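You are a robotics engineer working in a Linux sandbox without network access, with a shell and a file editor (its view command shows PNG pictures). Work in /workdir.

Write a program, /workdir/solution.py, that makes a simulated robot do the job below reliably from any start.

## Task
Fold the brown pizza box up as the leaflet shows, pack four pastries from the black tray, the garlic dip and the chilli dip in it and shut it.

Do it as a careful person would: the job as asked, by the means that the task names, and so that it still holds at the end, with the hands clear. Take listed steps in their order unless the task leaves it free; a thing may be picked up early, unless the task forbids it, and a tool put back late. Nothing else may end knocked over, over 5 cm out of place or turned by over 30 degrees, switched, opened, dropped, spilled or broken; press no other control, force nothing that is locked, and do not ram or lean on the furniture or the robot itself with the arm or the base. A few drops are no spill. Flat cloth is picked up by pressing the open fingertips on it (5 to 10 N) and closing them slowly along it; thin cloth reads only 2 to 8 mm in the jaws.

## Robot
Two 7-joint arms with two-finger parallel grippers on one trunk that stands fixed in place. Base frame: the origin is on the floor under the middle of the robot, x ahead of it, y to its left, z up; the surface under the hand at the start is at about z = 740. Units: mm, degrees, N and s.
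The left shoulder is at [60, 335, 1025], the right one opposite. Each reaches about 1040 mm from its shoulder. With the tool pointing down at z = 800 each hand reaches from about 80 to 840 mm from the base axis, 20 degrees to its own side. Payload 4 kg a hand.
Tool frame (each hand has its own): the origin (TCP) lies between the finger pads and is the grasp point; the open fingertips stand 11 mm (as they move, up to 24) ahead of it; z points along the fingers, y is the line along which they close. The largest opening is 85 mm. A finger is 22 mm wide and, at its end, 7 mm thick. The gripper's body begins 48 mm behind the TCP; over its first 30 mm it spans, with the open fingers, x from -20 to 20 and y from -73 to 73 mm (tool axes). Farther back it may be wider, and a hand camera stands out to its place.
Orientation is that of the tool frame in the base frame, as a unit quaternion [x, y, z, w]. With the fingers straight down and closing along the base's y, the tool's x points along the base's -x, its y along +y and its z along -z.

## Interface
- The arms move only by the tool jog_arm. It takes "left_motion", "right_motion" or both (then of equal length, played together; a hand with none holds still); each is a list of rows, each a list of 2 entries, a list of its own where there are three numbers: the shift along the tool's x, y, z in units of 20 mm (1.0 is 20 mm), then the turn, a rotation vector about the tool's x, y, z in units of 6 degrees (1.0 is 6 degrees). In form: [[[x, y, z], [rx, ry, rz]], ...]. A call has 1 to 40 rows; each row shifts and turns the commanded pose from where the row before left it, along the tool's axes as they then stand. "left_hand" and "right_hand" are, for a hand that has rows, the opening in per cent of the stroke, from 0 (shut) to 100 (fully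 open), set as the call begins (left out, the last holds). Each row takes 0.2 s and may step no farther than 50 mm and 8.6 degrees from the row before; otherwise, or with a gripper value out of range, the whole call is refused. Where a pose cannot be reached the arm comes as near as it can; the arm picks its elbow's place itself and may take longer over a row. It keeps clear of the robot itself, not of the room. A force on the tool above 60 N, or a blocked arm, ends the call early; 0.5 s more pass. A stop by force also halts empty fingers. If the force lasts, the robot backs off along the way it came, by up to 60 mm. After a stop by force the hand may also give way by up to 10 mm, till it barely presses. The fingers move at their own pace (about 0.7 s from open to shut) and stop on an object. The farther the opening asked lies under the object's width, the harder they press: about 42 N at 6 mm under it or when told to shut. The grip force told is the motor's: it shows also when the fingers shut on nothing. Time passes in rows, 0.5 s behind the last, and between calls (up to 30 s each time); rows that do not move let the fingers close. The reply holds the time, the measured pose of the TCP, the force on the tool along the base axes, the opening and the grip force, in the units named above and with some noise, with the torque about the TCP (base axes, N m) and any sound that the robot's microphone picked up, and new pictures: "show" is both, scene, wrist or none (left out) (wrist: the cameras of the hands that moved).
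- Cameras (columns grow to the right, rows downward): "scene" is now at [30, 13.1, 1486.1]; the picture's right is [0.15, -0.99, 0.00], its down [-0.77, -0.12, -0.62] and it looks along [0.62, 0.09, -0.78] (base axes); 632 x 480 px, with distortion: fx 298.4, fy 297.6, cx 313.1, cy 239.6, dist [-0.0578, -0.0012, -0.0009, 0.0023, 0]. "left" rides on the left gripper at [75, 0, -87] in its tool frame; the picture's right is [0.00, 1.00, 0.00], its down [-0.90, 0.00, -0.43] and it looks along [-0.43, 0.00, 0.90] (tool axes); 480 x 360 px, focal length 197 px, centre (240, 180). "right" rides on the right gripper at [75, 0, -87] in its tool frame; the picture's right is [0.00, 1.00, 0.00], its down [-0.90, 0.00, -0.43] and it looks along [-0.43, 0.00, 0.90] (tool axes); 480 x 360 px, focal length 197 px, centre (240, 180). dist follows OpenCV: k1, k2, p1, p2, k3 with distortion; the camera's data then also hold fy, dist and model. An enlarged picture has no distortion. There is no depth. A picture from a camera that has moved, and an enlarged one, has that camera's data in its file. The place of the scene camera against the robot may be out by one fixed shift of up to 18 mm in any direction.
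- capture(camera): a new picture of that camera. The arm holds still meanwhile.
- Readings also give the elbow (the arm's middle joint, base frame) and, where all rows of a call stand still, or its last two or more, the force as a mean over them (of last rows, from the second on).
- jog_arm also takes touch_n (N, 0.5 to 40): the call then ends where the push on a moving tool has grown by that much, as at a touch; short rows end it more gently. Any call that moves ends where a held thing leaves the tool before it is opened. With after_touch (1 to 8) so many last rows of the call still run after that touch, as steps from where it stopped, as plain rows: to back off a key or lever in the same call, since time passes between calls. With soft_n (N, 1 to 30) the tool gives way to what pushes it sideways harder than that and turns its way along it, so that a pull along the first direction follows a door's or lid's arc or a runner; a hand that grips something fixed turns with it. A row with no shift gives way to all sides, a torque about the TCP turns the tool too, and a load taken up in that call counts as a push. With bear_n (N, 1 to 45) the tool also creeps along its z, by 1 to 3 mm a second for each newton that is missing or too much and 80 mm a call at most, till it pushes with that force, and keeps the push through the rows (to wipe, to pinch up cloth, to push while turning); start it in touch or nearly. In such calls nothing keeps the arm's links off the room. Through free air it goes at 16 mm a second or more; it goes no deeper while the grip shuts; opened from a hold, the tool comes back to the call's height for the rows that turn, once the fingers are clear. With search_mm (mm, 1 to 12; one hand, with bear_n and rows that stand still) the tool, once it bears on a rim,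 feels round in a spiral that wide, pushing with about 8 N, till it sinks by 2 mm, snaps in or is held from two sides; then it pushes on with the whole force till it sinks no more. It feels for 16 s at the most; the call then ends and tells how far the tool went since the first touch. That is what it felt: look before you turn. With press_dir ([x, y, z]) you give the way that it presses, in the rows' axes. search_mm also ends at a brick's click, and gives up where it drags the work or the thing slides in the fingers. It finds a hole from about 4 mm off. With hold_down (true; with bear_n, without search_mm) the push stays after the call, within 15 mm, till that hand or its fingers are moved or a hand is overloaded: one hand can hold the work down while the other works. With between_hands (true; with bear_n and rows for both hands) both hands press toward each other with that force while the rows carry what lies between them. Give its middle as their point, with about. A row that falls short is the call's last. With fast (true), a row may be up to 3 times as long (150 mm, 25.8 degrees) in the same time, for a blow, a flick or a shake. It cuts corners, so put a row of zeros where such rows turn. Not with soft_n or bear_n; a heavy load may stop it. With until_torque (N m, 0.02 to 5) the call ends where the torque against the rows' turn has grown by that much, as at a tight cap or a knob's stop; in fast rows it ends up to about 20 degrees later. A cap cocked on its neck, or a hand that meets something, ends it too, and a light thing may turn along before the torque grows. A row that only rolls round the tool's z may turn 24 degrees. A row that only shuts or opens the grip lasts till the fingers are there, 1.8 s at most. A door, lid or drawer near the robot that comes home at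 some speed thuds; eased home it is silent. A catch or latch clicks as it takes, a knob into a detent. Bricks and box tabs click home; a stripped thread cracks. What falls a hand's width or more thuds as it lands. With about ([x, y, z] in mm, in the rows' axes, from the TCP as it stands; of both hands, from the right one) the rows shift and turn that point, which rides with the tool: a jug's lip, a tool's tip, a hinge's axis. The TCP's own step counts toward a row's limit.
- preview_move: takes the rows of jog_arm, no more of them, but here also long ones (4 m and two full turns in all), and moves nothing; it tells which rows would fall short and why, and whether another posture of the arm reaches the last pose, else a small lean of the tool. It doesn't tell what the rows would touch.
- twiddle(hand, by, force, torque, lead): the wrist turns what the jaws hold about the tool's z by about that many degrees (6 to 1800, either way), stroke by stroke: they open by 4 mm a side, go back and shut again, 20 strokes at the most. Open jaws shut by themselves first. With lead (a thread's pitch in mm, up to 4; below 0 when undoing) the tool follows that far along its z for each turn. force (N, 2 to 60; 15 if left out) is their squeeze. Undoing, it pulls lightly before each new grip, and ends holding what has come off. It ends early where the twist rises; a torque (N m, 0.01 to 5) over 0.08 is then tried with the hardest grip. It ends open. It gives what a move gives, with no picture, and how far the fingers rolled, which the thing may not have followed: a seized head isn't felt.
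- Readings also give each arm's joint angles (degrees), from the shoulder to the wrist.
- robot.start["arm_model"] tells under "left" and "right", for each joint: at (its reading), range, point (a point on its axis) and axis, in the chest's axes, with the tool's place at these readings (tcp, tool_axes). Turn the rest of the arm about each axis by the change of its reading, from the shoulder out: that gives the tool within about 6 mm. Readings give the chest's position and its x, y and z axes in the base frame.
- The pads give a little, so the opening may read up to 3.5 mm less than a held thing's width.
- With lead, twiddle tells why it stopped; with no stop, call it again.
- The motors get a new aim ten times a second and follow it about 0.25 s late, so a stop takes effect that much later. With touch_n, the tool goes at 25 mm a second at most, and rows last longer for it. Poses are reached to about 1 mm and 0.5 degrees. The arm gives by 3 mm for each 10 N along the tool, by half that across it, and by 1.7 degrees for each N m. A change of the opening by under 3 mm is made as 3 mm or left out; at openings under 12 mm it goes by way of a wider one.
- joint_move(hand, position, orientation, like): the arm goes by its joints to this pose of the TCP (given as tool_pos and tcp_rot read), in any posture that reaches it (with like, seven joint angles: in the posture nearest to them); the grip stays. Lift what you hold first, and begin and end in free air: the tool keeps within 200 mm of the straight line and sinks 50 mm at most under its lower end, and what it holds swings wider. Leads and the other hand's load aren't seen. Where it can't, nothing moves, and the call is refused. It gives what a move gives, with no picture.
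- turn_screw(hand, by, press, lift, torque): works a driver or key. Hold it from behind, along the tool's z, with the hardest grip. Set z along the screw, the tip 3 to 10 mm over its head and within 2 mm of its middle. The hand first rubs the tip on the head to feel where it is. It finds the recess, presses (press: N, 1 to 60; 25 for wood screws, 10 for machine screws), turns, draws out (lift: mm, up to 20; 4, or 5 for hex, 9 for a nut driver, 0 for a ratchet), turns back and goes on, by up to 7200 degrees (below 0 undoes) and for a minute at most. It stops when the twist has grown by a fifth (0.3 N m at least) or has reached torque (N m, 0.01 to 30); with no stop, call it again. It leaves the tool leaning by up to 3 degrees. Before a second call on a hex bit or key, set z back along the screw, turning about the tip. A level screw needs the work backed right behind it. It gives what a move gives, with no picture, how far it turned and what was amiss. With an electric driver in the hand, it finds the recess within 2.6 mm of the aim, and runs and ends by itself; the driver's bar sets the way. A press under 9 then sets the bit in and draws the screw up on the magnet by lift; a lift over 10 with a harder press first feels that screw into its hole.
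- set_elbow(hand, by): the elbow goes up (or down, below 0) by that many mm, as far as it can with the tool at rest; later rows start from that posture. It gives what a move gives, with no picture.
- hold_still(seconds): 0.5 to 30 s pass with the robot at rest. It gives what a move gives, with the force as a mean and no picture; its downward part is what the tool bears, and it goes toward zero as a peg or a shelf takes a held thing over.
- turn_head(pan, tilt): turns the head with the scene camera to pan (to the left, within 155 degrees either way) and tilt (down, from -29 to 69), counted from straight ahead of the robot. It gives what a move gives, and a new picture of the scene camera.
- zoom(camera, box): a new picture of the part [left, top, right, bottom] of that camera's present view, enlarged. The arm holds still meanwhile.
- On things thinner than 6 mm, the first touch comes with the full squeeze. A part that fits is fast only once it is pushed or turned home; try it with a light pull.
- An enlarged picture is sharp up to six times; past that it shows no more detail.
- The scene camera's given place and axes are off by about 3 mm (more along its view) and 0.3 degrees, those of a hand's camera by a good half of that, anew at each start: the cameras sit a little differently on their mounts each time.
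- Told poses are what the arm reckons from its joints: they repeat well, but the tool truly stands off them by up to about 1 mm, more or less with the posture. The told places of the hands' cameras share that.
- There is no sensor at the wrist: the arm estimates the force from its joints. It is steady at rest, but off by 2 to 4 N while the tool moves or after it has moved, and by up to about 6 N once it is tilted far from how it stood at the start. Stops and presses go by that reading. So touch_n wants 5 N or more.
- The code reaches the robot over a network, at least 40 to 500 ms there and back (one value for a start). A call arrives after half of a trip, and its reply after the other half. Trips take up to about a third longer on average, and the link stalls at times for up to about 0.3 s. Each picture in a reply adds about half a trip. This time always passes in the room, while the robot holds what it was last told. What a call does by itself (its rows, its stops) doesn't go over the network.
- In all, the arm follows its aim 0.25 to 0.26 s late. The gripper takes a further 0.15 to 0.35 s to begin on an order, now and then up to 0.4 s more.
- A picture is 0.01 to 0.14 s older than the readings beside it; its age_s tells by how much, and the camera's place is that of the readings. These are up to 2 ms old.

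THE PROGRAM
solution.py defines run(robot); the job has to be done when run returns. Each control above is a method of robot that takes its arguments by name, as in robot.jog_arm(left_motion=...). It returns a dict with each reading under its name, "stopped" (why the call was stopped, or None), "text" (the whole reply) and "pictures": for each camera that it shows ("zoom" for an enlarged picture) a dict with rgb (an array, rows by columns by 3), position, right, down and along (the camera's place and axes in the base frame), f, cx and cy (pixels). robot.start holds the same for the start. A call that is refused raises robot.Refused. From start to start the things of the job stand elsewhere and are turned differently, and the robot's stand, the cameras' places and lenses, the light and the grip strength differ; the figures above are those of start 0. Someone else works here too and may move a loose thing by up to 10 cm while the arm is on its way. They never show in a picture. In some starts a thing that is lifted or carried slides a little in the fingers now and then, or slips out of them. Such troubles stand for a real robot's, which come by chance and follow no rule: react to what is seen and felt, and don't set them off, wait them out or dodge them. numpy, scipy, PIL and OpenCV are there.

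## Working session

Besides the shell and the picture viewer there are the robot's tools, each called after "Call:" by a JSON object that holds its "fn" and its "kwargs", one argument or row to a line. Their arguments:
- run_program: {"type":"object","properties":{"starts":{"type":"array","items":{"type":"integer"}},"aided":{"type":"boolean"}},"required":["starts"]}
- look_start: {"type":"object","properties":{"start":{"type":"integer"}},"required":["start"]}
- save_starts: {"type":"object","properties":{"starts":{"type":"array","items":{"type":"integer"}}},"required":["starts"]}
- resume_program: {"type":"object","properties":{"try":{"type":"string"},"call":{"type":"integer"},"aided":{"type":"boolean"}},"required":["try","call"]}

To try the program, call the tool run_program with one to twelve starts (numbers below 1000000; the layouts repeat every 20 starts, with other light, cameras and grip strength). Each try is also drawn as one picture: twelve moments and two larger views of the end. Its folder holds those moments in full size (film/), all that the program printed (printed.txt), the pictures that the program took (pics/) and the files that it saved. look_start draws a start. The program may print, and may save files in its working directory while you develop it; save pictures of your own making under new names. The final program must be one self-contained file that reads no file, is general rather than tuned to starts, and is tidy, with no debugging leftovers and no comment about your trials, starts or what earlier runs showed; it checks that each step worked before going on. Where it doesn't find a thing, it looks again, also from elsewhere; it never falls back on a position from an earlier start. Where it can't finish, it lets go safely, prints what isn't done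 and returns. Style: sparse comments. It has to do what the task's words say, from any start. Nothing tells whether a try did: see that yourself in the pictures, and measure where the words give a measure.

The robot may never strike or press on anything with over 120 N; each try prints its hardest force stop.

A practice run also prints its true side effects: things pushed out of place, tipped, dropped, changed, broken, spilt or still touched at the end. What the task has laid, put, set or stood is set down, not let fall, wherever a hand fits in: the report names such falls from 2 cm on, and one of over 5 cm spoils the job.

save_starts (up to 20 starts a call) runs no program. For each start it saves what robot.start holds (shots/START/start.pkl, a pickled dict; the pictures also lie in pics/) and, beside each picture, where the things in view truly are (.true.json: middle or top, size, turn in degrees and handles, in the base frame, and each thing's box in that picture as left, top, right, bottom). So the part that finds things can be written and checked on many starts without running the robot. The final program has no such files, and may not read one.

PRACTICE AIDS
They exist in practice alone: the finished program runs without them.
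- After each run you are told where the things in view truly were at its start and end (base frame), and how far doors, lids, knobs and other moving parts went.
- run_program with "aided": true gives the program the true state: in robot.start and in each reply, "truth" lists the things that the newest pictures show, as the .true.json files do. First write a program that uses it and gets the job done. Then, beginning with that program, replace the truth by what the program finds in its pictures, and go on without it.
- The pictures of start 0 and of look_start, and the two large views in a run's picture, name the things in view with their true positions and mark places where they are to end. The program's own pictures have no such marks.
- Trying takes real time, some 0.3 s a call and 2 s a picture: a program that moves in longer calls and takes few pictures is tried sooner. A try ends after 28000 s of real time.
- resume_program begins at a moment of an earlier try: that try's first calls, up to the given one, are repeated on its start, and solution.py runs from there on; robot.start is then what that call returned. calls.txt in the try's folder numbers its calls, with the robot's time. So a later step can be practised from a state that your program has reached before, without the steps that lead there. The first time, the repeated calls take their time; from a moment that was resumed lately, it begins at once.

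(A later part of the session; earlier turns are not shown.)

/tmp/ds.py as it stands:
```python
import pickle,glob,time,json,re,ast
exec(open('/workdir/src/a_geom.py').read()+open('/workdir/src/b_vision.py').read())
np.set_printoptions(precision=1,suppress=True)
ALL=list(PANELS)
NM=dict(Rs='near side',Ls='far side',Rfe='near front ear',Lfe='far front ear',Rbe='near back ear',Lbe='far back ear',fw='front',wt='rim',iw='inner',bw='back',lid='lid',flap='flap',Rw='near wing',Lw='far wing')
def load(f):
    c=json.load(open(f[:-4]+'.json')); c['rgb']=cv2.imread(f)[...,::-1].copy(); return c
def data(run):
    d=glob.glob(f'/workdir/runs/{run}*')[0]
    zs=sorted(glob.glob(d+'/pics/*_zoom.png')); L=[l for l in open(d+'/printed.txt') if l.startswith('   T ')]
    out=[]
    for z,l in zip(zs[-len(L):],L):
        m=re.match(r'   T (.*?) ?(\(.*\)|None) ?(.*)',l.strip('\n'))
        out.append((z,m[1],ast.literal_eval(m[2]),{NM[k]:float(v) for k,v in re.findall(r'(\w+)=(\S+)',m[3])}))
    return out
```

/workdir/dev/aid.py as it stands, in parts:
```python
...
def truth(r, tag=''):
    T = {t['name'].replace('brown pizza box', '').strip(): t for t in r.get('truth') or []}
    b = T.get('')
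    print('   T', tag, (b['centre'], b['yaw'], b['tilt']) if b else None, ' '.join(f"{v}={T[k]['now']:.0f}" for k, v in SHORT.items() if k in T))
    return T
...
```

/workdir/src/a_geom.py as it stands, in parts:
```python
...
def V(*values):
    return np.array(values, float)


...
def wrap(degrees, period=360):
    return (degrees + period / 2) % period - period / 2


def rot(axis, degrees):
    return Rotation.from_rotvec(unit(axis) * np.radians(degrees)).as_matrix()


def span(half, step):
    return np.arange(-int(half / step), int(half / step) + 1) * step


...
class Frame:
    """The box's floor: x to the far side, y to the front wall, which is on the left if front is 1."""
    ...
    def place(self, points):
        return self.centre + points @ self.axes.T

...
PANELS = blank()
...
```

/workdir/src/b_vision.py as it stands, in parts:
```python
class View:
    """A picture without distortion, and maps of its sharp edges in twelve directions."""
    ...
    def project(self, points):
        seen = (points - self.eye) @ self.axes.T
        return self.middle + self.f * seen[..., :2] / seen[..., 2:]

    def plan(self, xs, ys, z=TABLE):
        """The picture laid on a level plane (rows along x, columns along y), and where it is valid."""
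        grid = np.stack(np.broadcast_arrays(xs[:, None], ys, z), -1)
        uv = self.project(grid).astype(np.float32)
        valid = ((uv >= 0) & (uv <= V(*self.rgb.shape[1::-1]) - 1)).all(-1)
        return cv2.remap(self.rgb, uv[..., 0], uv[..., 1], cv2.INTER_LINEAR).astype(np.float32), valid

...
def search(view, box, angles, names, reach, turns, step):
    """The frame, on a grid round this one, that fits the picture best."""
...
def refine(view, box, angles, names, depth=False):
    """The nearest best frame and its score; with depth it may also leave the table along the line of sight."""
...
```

View /tmp/a.png

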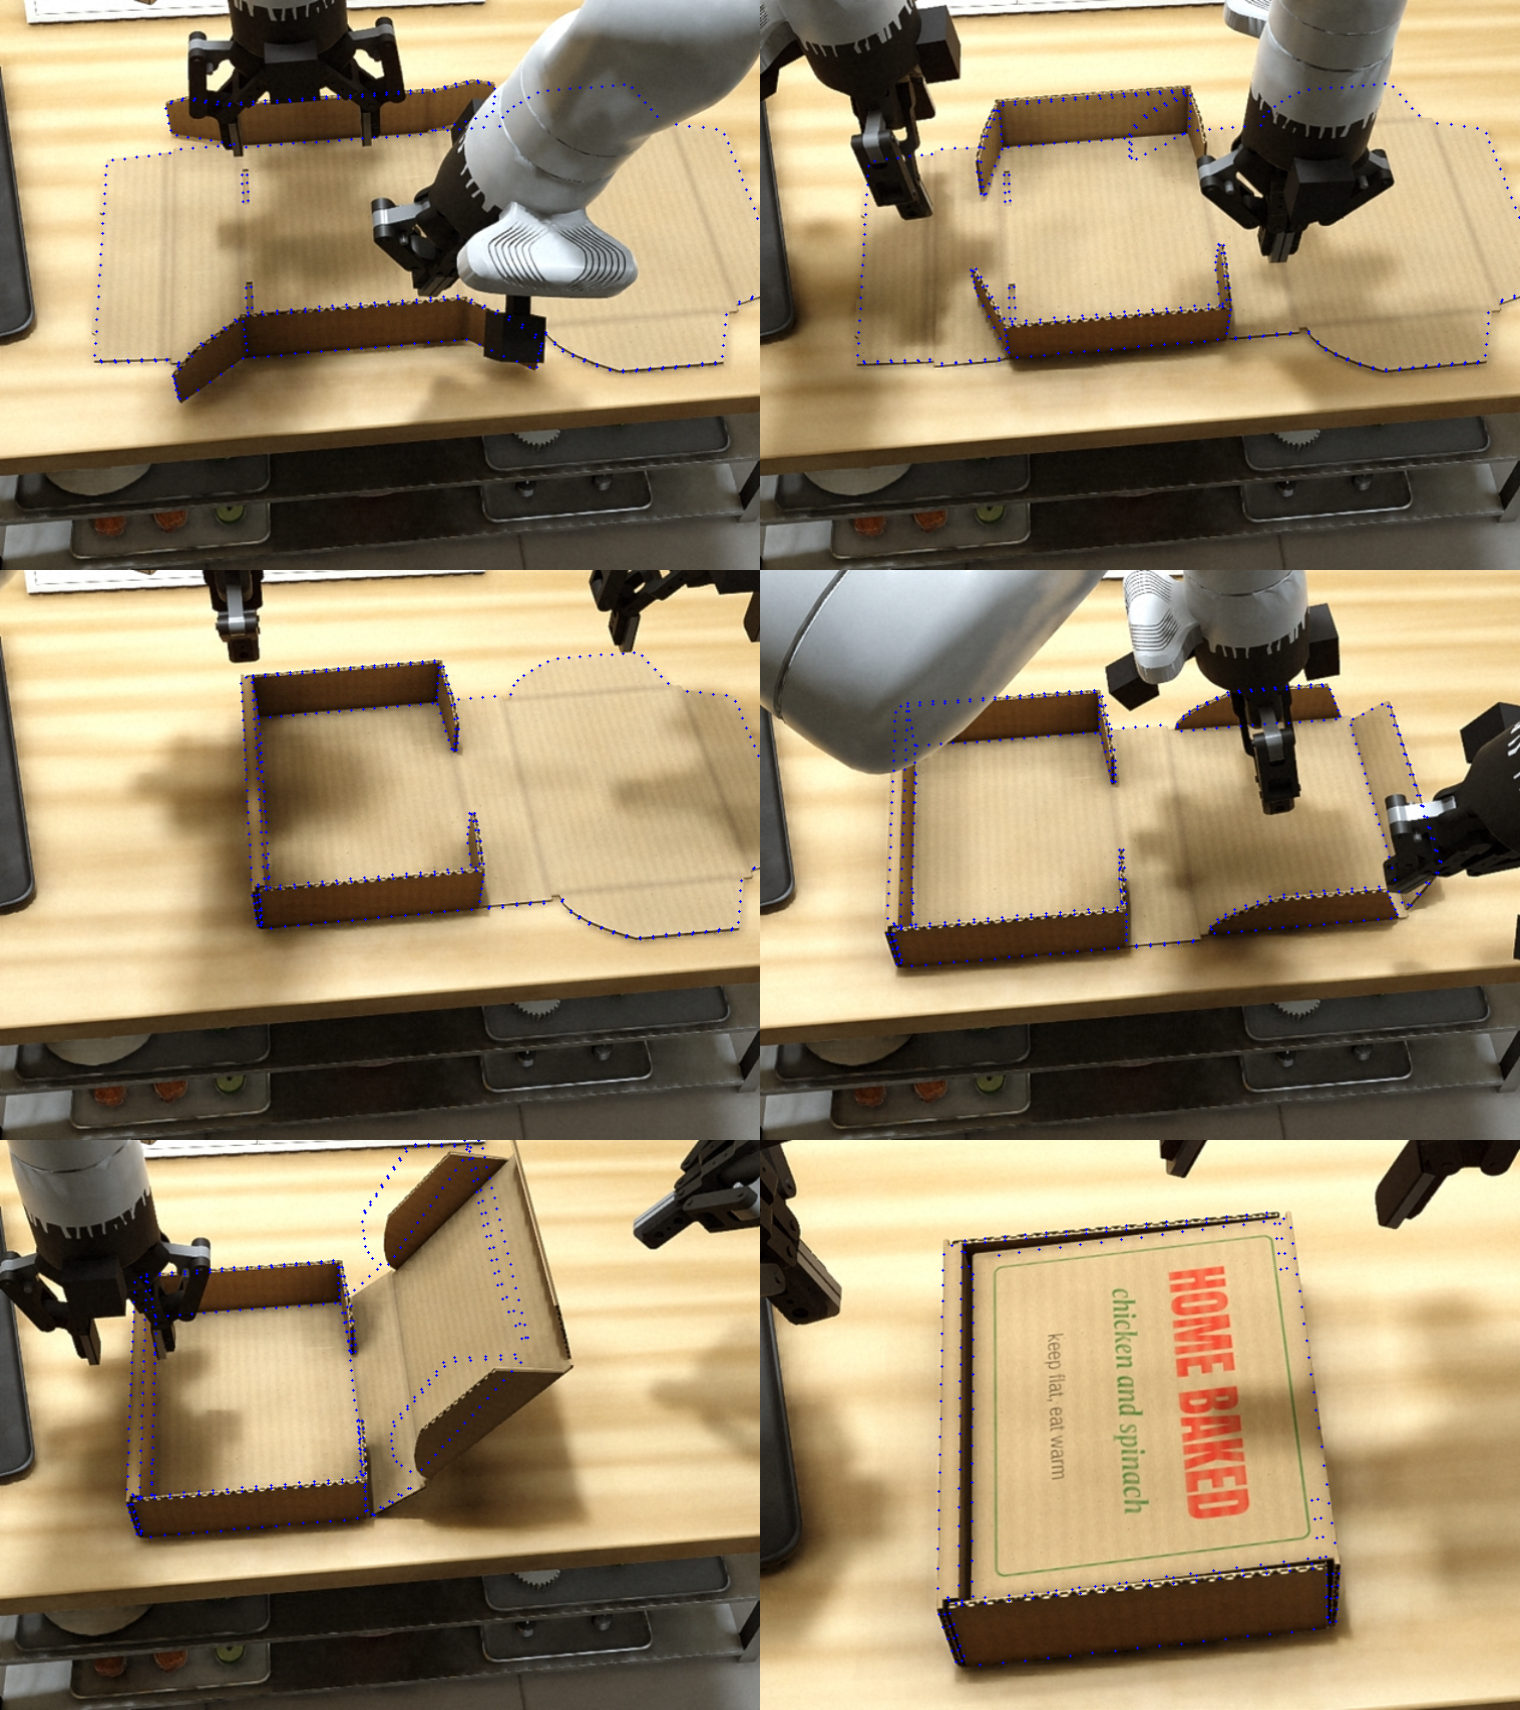

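```bash
cd /workdir && cat > /tmp/lay.py <<'E'
import json,glob,pickle
exec(open('/workdir/src/a_geom.py').read())
W=np.full((5*300,4*480,3),255,np.uint8)
for s in range(20):
    T={}
    for f in glob.glob(f'shots/{s}/**/*.true.json',recursive=True):
        d=json.load(open(f)); d=d if isinstance(d,list) else d.get('things',d)
        for t in d: T[t['name']+str(t.get('centre')) if t['name']=='pastry' else t['name']]=t
    if s==0: print(list(T)); print(T['black tray'],T.get('white tray'))
    ox,oy=(s%4)*480+240,(s//4)*300+280
    def P(p): return np.array([[ox-q[1]/3,oy-(q[0]-150)/3] for q in p]).astype(np.int32)
    b=T['brown pizza box']; fr=1 if abs(b['yaw'])>90 else -1; B=Frame(*b['centre'][:2],wrap(b['yaw']+180*(fr>0)),fr)
    for n,(_,_,o) in PANELS.items(): cv2.polylines(W,[P(B.place(o))],True,(0,90,160))
    for n,t in T.items():
        if 'pizza' in n and 'leaf' not in n or 'goal' in n or 'size' not in t: continue
        c=V(*t['centre']); sz=t['size']; R=rot(Z,t.get('yaw',0))
        cv2.polylines(W,[P([c+R@V(a*sz[0]/2,b_*sz[1]/2,0) for a,b_ in((1,1),(1,-1),(-1,-1),(-1,1))])],True,(0,0,0))
    cv2.putText(W,f'{s} ({B.centre[0]:.0f},{B.centre[1]:.0f},{B.yaw:.0f})',(ox-230,oy-250),0,.5,(0,0,255))
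    cv2.line(W,(ox-230,oy),(ox+230,oy),(200,200,200)); cv2.line(W,(ox,oy-5),(ox,oy+5),(0,0,0))
cv2.imwrite('/tmp/a.png',W)
E
python3 /tmp/lay.py
cat > /tmp/t4.py <<'E'
exec(open('/tmp/ds.py').read())
out=[]
for f in sorted(glob.glob('/workdir/runs/032*/survey.pkl')):
    D=pickle.load(open(f,'rb')); xs=np.arange(150,950,2.); ys=np.arange(-760,760,2.)
    im=np.zeros((len(xs),len(ys),3))
    for k in('zl','zr','zoom'):
        p,ok=View(D[k]).plan(xs,ys); im[ok]=p[ok]
    out.append(im[::-1,::-1])
cv2.imwrite('/tmp/b.png',np.vstack([np.hstack(out[:2]),np.hstack(out[2:])])[...,::-1])
E
python3 /tmp/t4.py
```

```text
['brown pizza box', 'pastry[723.0, 478.0, 755.0]', 'brown pizza box inside', 'pastry[587.0, 491.0, 755.0]', 'pastry[655.0, 485.0, 755.0]', 'pastry[519.0, 498.0, 755.0]', 'garlic dip', 'chilli dip', 'black tray', 'brown pizza box right back ear', 'brown pizza box right lid wing', 'brown pizza box inner wall', 'brown pizza box right side', 'brown pizza box wall top', 'brown pizza box back wall', 'brown pizza box lid']
{'name': 'black tray', 'centre': [621.0, 488.0, 745.0], 'size': [130.0, 300.0, 11.0], 'yaw': 85.0, 'tilt': 0, 'foot_top_z': [740.0, 751.0], 'box': [185, 87, 268, 242]} None[ WARN:0@0.478] global loadsave.cpp:1063 imwrite_ Unsupported depth image for selected encoder is fallbacked to CV_8U.
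```

View /tmp/a.png

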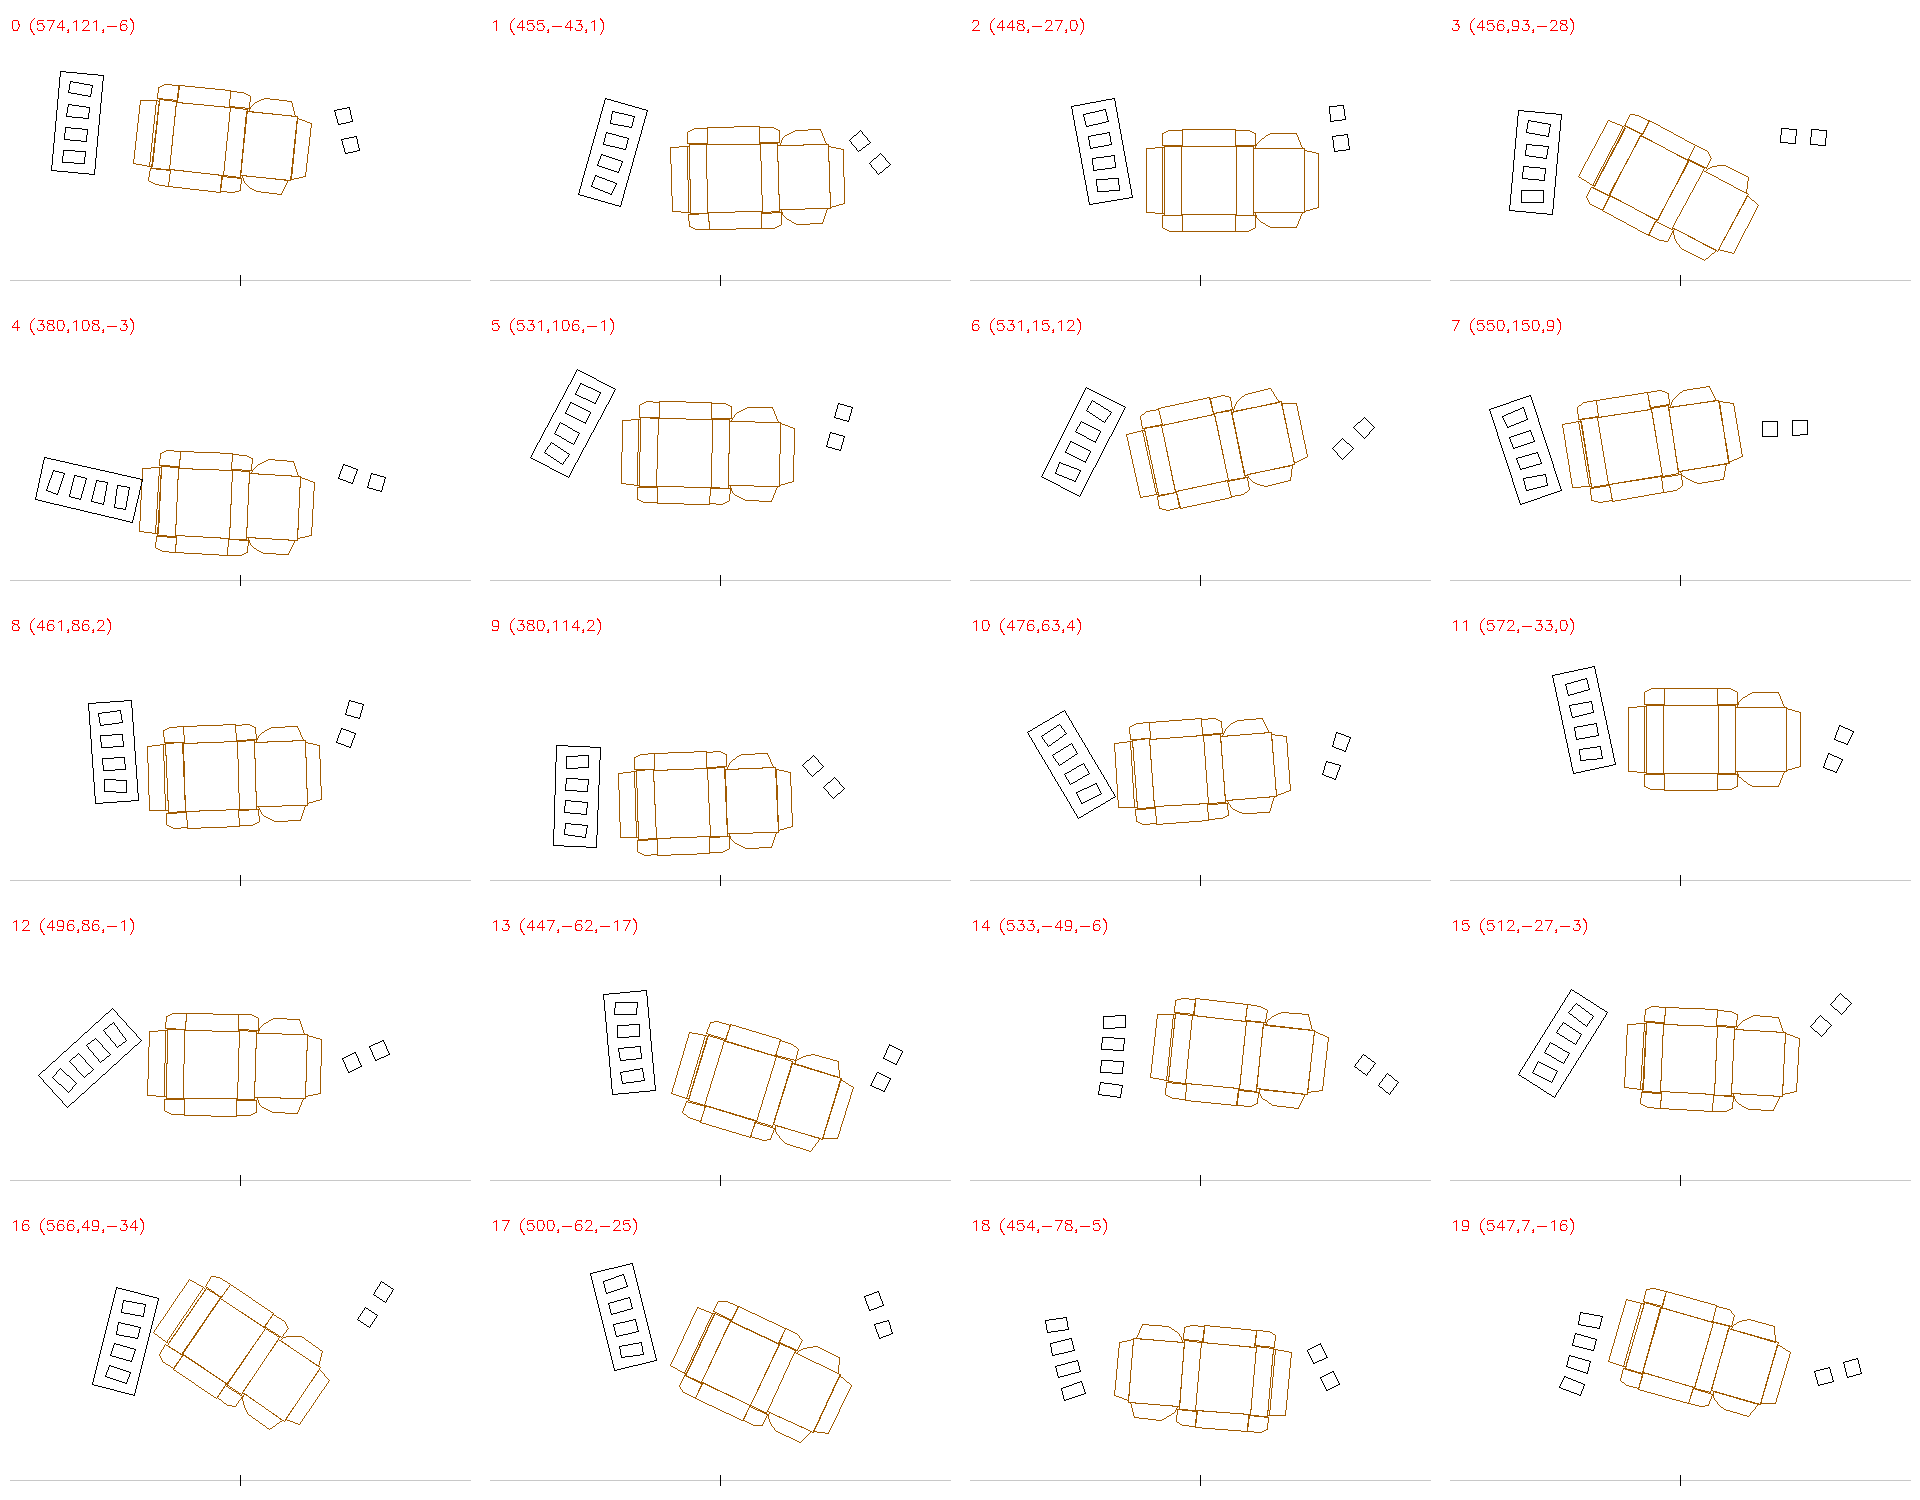

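View /tmp/b.png

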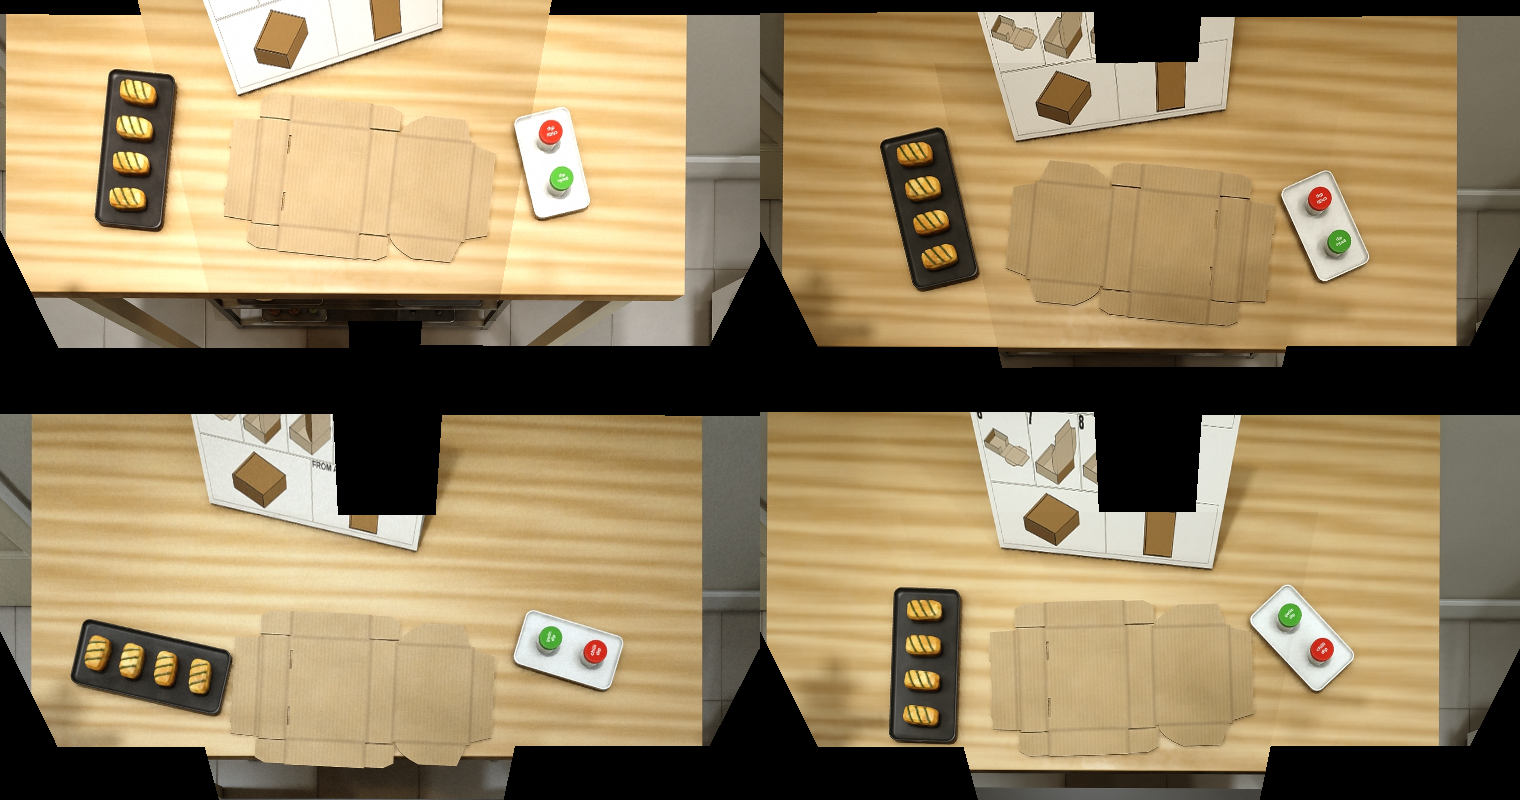

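```bash
cd /workdir && ls runs/031_start11/pics; cat runs/031_start11/printed.txt | head -40; tail -22 runs/031_start11/solution.py; tail -22 runs/030_start11/solution.py; cat > /tmp/t5.py <<'E'
exec(open('/tmp/ds.py').read())
out=[]
for f in sorted(glob.glob('/workdir/runs/032*/survey.pkl')):
    D=pickle.load(open(f,'rb')); T={t['name']:t for t in D['scene']['truth']}
    c=T['black tray']['centre']; d=T['garlic dip']['centre']
    p,_=View(D['zl']).plan(c[0]+span(170,.8),c[1]+span(170,.8),755); q,_=View(D['zr']).plan(d[0]+span(170,.8),d[1]+span(170,.8),769)
    out.append(np.vstack([p[::-1,::-1],q[::-1,::-1]]))
cv2.imwrite('/tmp/a.png',np.hstack(out)[...,::-1].astype(np.uint8))
E
python3 /tmp/t5.py
```

```text
295_scene.json
295_scene.png
296_zoom.json
296_zoom.png
298_left.json
298_left.png
299_zoom.json
299_zoom.png
301_left.json
301_left.png
305_left.json
305_left.png
307_zoom.json
307_zoom.png
313_left.json
313_left.png
319_left.json
319_left.png
321_zoom.json
321_zoom.png
327_left.json
327_left.png
331_left.json
331_left.png
334_zoom.json
334_zoom.png
   T start ([538.0, 38.0, 741.0], -180.0, 0) Rs=90 Ls=90 fw=90 wt=87 iw=93 lid=12 flap=50 Rw=88
down t=515 l lag=[ 0.8 -0.3  0.2] F=[-0.5 -0.2  1.2] w=54.3
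   w 40 40.3 0.0
   w 36 36.4 0.1
   w 33 33.3 2.5
   lifted 33.3 3.2
   later 33.3 2.8 [-0.1 -1.3  2.1]
[([530.0, 268.0, 798.0], [66.0, 36.0, 23.0], 0), ([729.0, 308.0, 755.0], [66.0, 36.0, 23.0], 0), ([595.0, 281.0, 755.0], [66.0, 36.0, 23.0], 0), ([662.0, 295.0, 755.0], [66.0, 36.0, 23.0], 0)]
down t=532 l lag=[ 0.3 -0.4  0.2] F=[-1.6 -0.2 -0.1] w=54.9
   w 38 37.7 0.1
   w 35 35.1 0.4
   w 32 32.8 2.9
   w 29 31.2 5.6
   lifted 31.2 5.9
   later 31.2 6.1 [-0.2 -0.4 -1.7]
[([529.0, 268.0, 755.0], [66.0, 36.0, 23.0], 0), ([596.0, 281.0, 797.0], [66.0, 36.0, 23.0], 0), ([729.0, 308.0, 755.0], [66.0, 36.0, 23.0], 0), ([662.0, 295.0, 755.0], [66.0, 36.0, 23.0], 0)]
down t=556 l lag=[ 0.8 -0.8 -0.5] F=[-1.4 -0.7  0.8] w=54.3
   w 40 40.3 0.1
   >> stopped in row 2 (left hand): the held thing left the tool; the commanded pose is now the measured one
   w 34 34.8 0.7
   lifted 34.8 0.8
   later 34.8 0.9 [-0.6 -1.2  0.6]
[([529.0, 268.0, 755.0], [66.0, 36.0, 23.0], 0), ([595.0, 281.0, 755.0], [66.0, 36.0, 23.0], 0), ([662.0, 296.0, 798.0], [66.0, 36.0, 23.0], 0), ([729.0, 308.0, 755.0], [66.0, 36.0, 23.0], 0)]
T 569.6
    b.move(K, late(86), step=4, turn=2); LOG('tuck2', c, 170); b.st(K); b.st(F)
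    b.move(F, nail(85, 66, 18), step=5); b.move(F, nail(120, 130, 18)); LOG('F away', c, 170)
    b.move(K, late(90), b.press(K, late(91), -14 * Z), step=3, turn=2); LOG('pressed', c, 170); b.st(K)
    b.move(K, shift(late(90), B.vec(0, -6, 6)), step=4); b.move(K, shift(late(90), B.vec(0, -20, 30)), step=6); LOG('up', c, 170); b.rise(K, 120); b.wait(5); LOG('end', c, 170)
import pickle
def main(robot):
    b = Bot(robot); F, K = HANDS
    B = LOG('start')
    ps = [(529, 268, -83), (595, 281, -80), (662, 295, -77), (729, 308, -74)]
    for i, (x, y, yaw) in enumerate(ps[:3]):
        az = yaw + 180 - 180 * (i == 2)
        def at(z, w=36): return pose((x, y, z), az, at=(0, 0, ahead(w)))
        b.move(F, at(860), grip=54)
        if i == 0: robot.capture(camera='left'); robot.zoom(camera='left', box=[120, 60, 360, 240])
        b.move(F, at(790)); b.move(F, at(748), step=10, show='wrist'); b.st(F, 'down')
        for w in ((40, 36, 33), (38, 35, 32, 29), (40, 34))[i]:
            b.grip(F, w, 2); print('   w', w, b.width(F), b.last['left_finger_force'])
        b.move(F, at(790), step=10, show='wrist'); print('   lifted', b.width(F), b.last['left_finger_force'])
        b.wait(2); print('   later', b.width(F), b.last['left_finger_force'], b.force(F))
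        r = zoom_at(robot, V(x, y, 770), 90); print([(t['centre'], t['size'], t['tilt']) for t in r['truth'] if t['name'] == 'pastry'])
        b.move(F, at(748.5), step=10); b.grip(F, 50); b.move(F, at(800))
    print('T', b.last['t'])
    b.move(K, *[early(a) for a in np.linspace(0, 56, 8)], late(63), late(67), step=12); LOG('lid 67', c, 170); b.st(K); b.st(F)
    b.move(F, nail(112, 45, 30), nail(118, 105, 25), step=12); LOG('F out', c, 170)
    b.move(F, nail(95, 105, 18), nail(75, 92, 18), nail(58, 84, 18), step=6); LOG('flap', c, 170); b.st(K); b.st(F)
    b.go({F: [nail(59, 73, 18), nail(61, 62, 18)], K: [late(74), late(82)]}, step=4, turn=2); LOG('tuck', c, 170); b.st(K); b.st(F)
    b.move(K, late(86), step=4, turn=2); LOG('tuck2', c, 170); b.st(K); b.st(F)
    b.move(F, nail(85, 66, 18), step=5); b.move(F, nail(120, 130, 18)); LOG('F away', c, 170)
    b.move(K, late(90), b.press(K, late(91), -14 * Z), step=3, turn=2); LOG('pressed', c, 170); b.st(K)
    b.move(K, shift(late(90), B.vec(0, -6, 6)), step=4); b.move(K, shift(late(90), B.vec(0, -20, 30)), step=6); LOG('up', c, 170); b.rise(K, 120); b.wait(5); LOG('end', c, 170)
def main(robot):
    b = Bot(robot); F, K = HANDS
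    B = LOG('start')
    push_over(b, K, Panel(B, (0, -286), (0, -1), 42), 90, (0, -42), 35, 102, (7, 9, 10), 1, 40)
    for sx in (1, -1):
        wing = Panel(B, (sx * 97, -245), (sx, 0), 42); lean = (sx * 12, -22); az = 90 - sx * 90
        P = shift(wing.finger(20, az, lean), B.vec(sx * 12, 0))
        b.move(K, shift(P, Z * 80), P)
        push_over(b, K, wing, az, lean, 20, 154, (1, 8, 9), 8, 60)
    b.rise(F, 110, step=10); b.wait(1); b.sync(F); b.sync(K)
    B = LOG('wings')
    back_wall(b, B); B = LOG('up'); print('T', b.last['t'])
    shut(b, B)
    print('T', b.last['t'])
```

View /tmp/a.png

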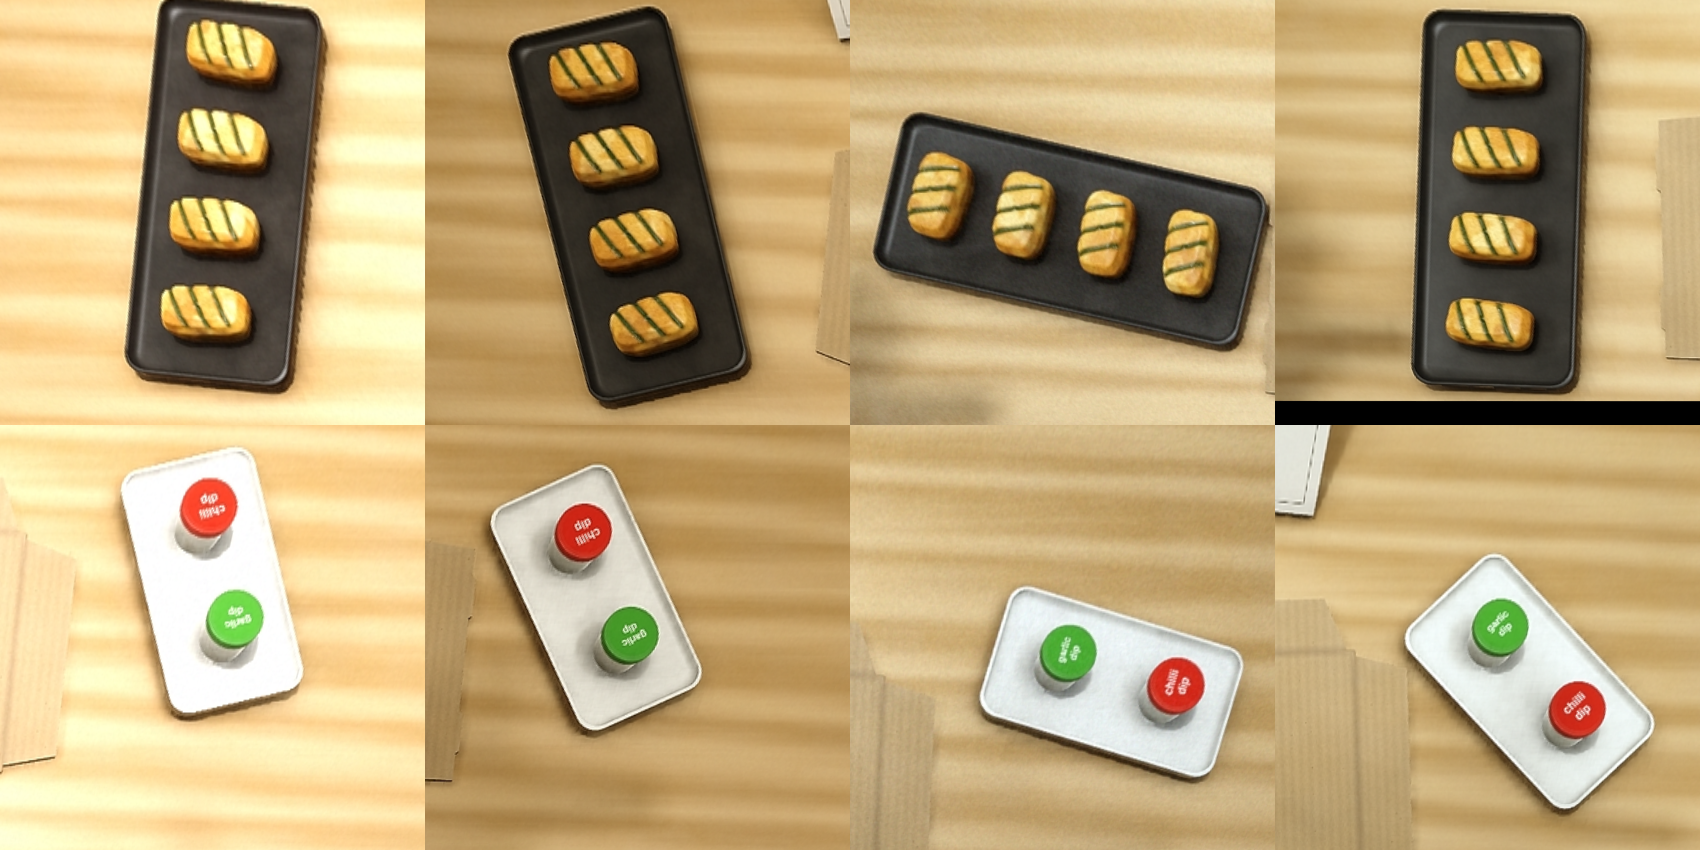

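```bash
cd /workdir && cat > /tmp/t6.py <<'E'
exec(open('/tmp/ds.py').read())
out=[]
for f in sorted(glob.glob('/workdir/runs/032*/survey.pkl')):
    D=pickle.load(open(f,'rb')); TT=D['scene']['truth']; t=[t for t in TT if t['name']=='brown pizza box'][0]
    fr=1 if abs(t['yaw'])>90 else -1; T=Frame(*t['centre'][:2],wrap(t['yaw']+180*(fr>0)),fr)
    v=View(D['zoom']); B=search(v,T,{},ALL,30,span(3,.75),2); B,s,l=refine(v,B,{},ALL,True); R=rot(Z,T.yaw-B.yaw); fix=(R,T.centre-R@(B.centre+l*Z))
    v=View(D['zl'],fix); row=[]
    for t in TT:
        if t['name']!='pastry': continue
        g=np.stack(np.broadcast_arrays(span(50,.25)[None],-span(35,.25)[:,None],11.),-1)@rot(Z,t['yaw']).T+t['centre']
        uv=v.project(g).astype(np.float32); im=cv2.remap(v.rgb,uv[...,0],uv[...,1],cv2.INTER_CUBIC)
        cv2.rectangle(im,(200-132,140-72),(200+132,140+72),(0,0,255)); cv2.circle(im,(200,140),2,(255,0,0),-1); row.append(im)
    out.append(np.hstack(row))
im=np.vstack(out)[...,::-1]
w=np.hstack([cv2.resize(cv2.imread(f'runs/031_start11/pics/{n}.png'),(535,400)) for n in('298_left','299_zoom','305_left')])[:,:im.shape[1]]
cv2.imwrite('/tmp/a.png',np.vstack([im,w]))
E
python3 /tmp/t6.py
```

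```text
(no output)
```

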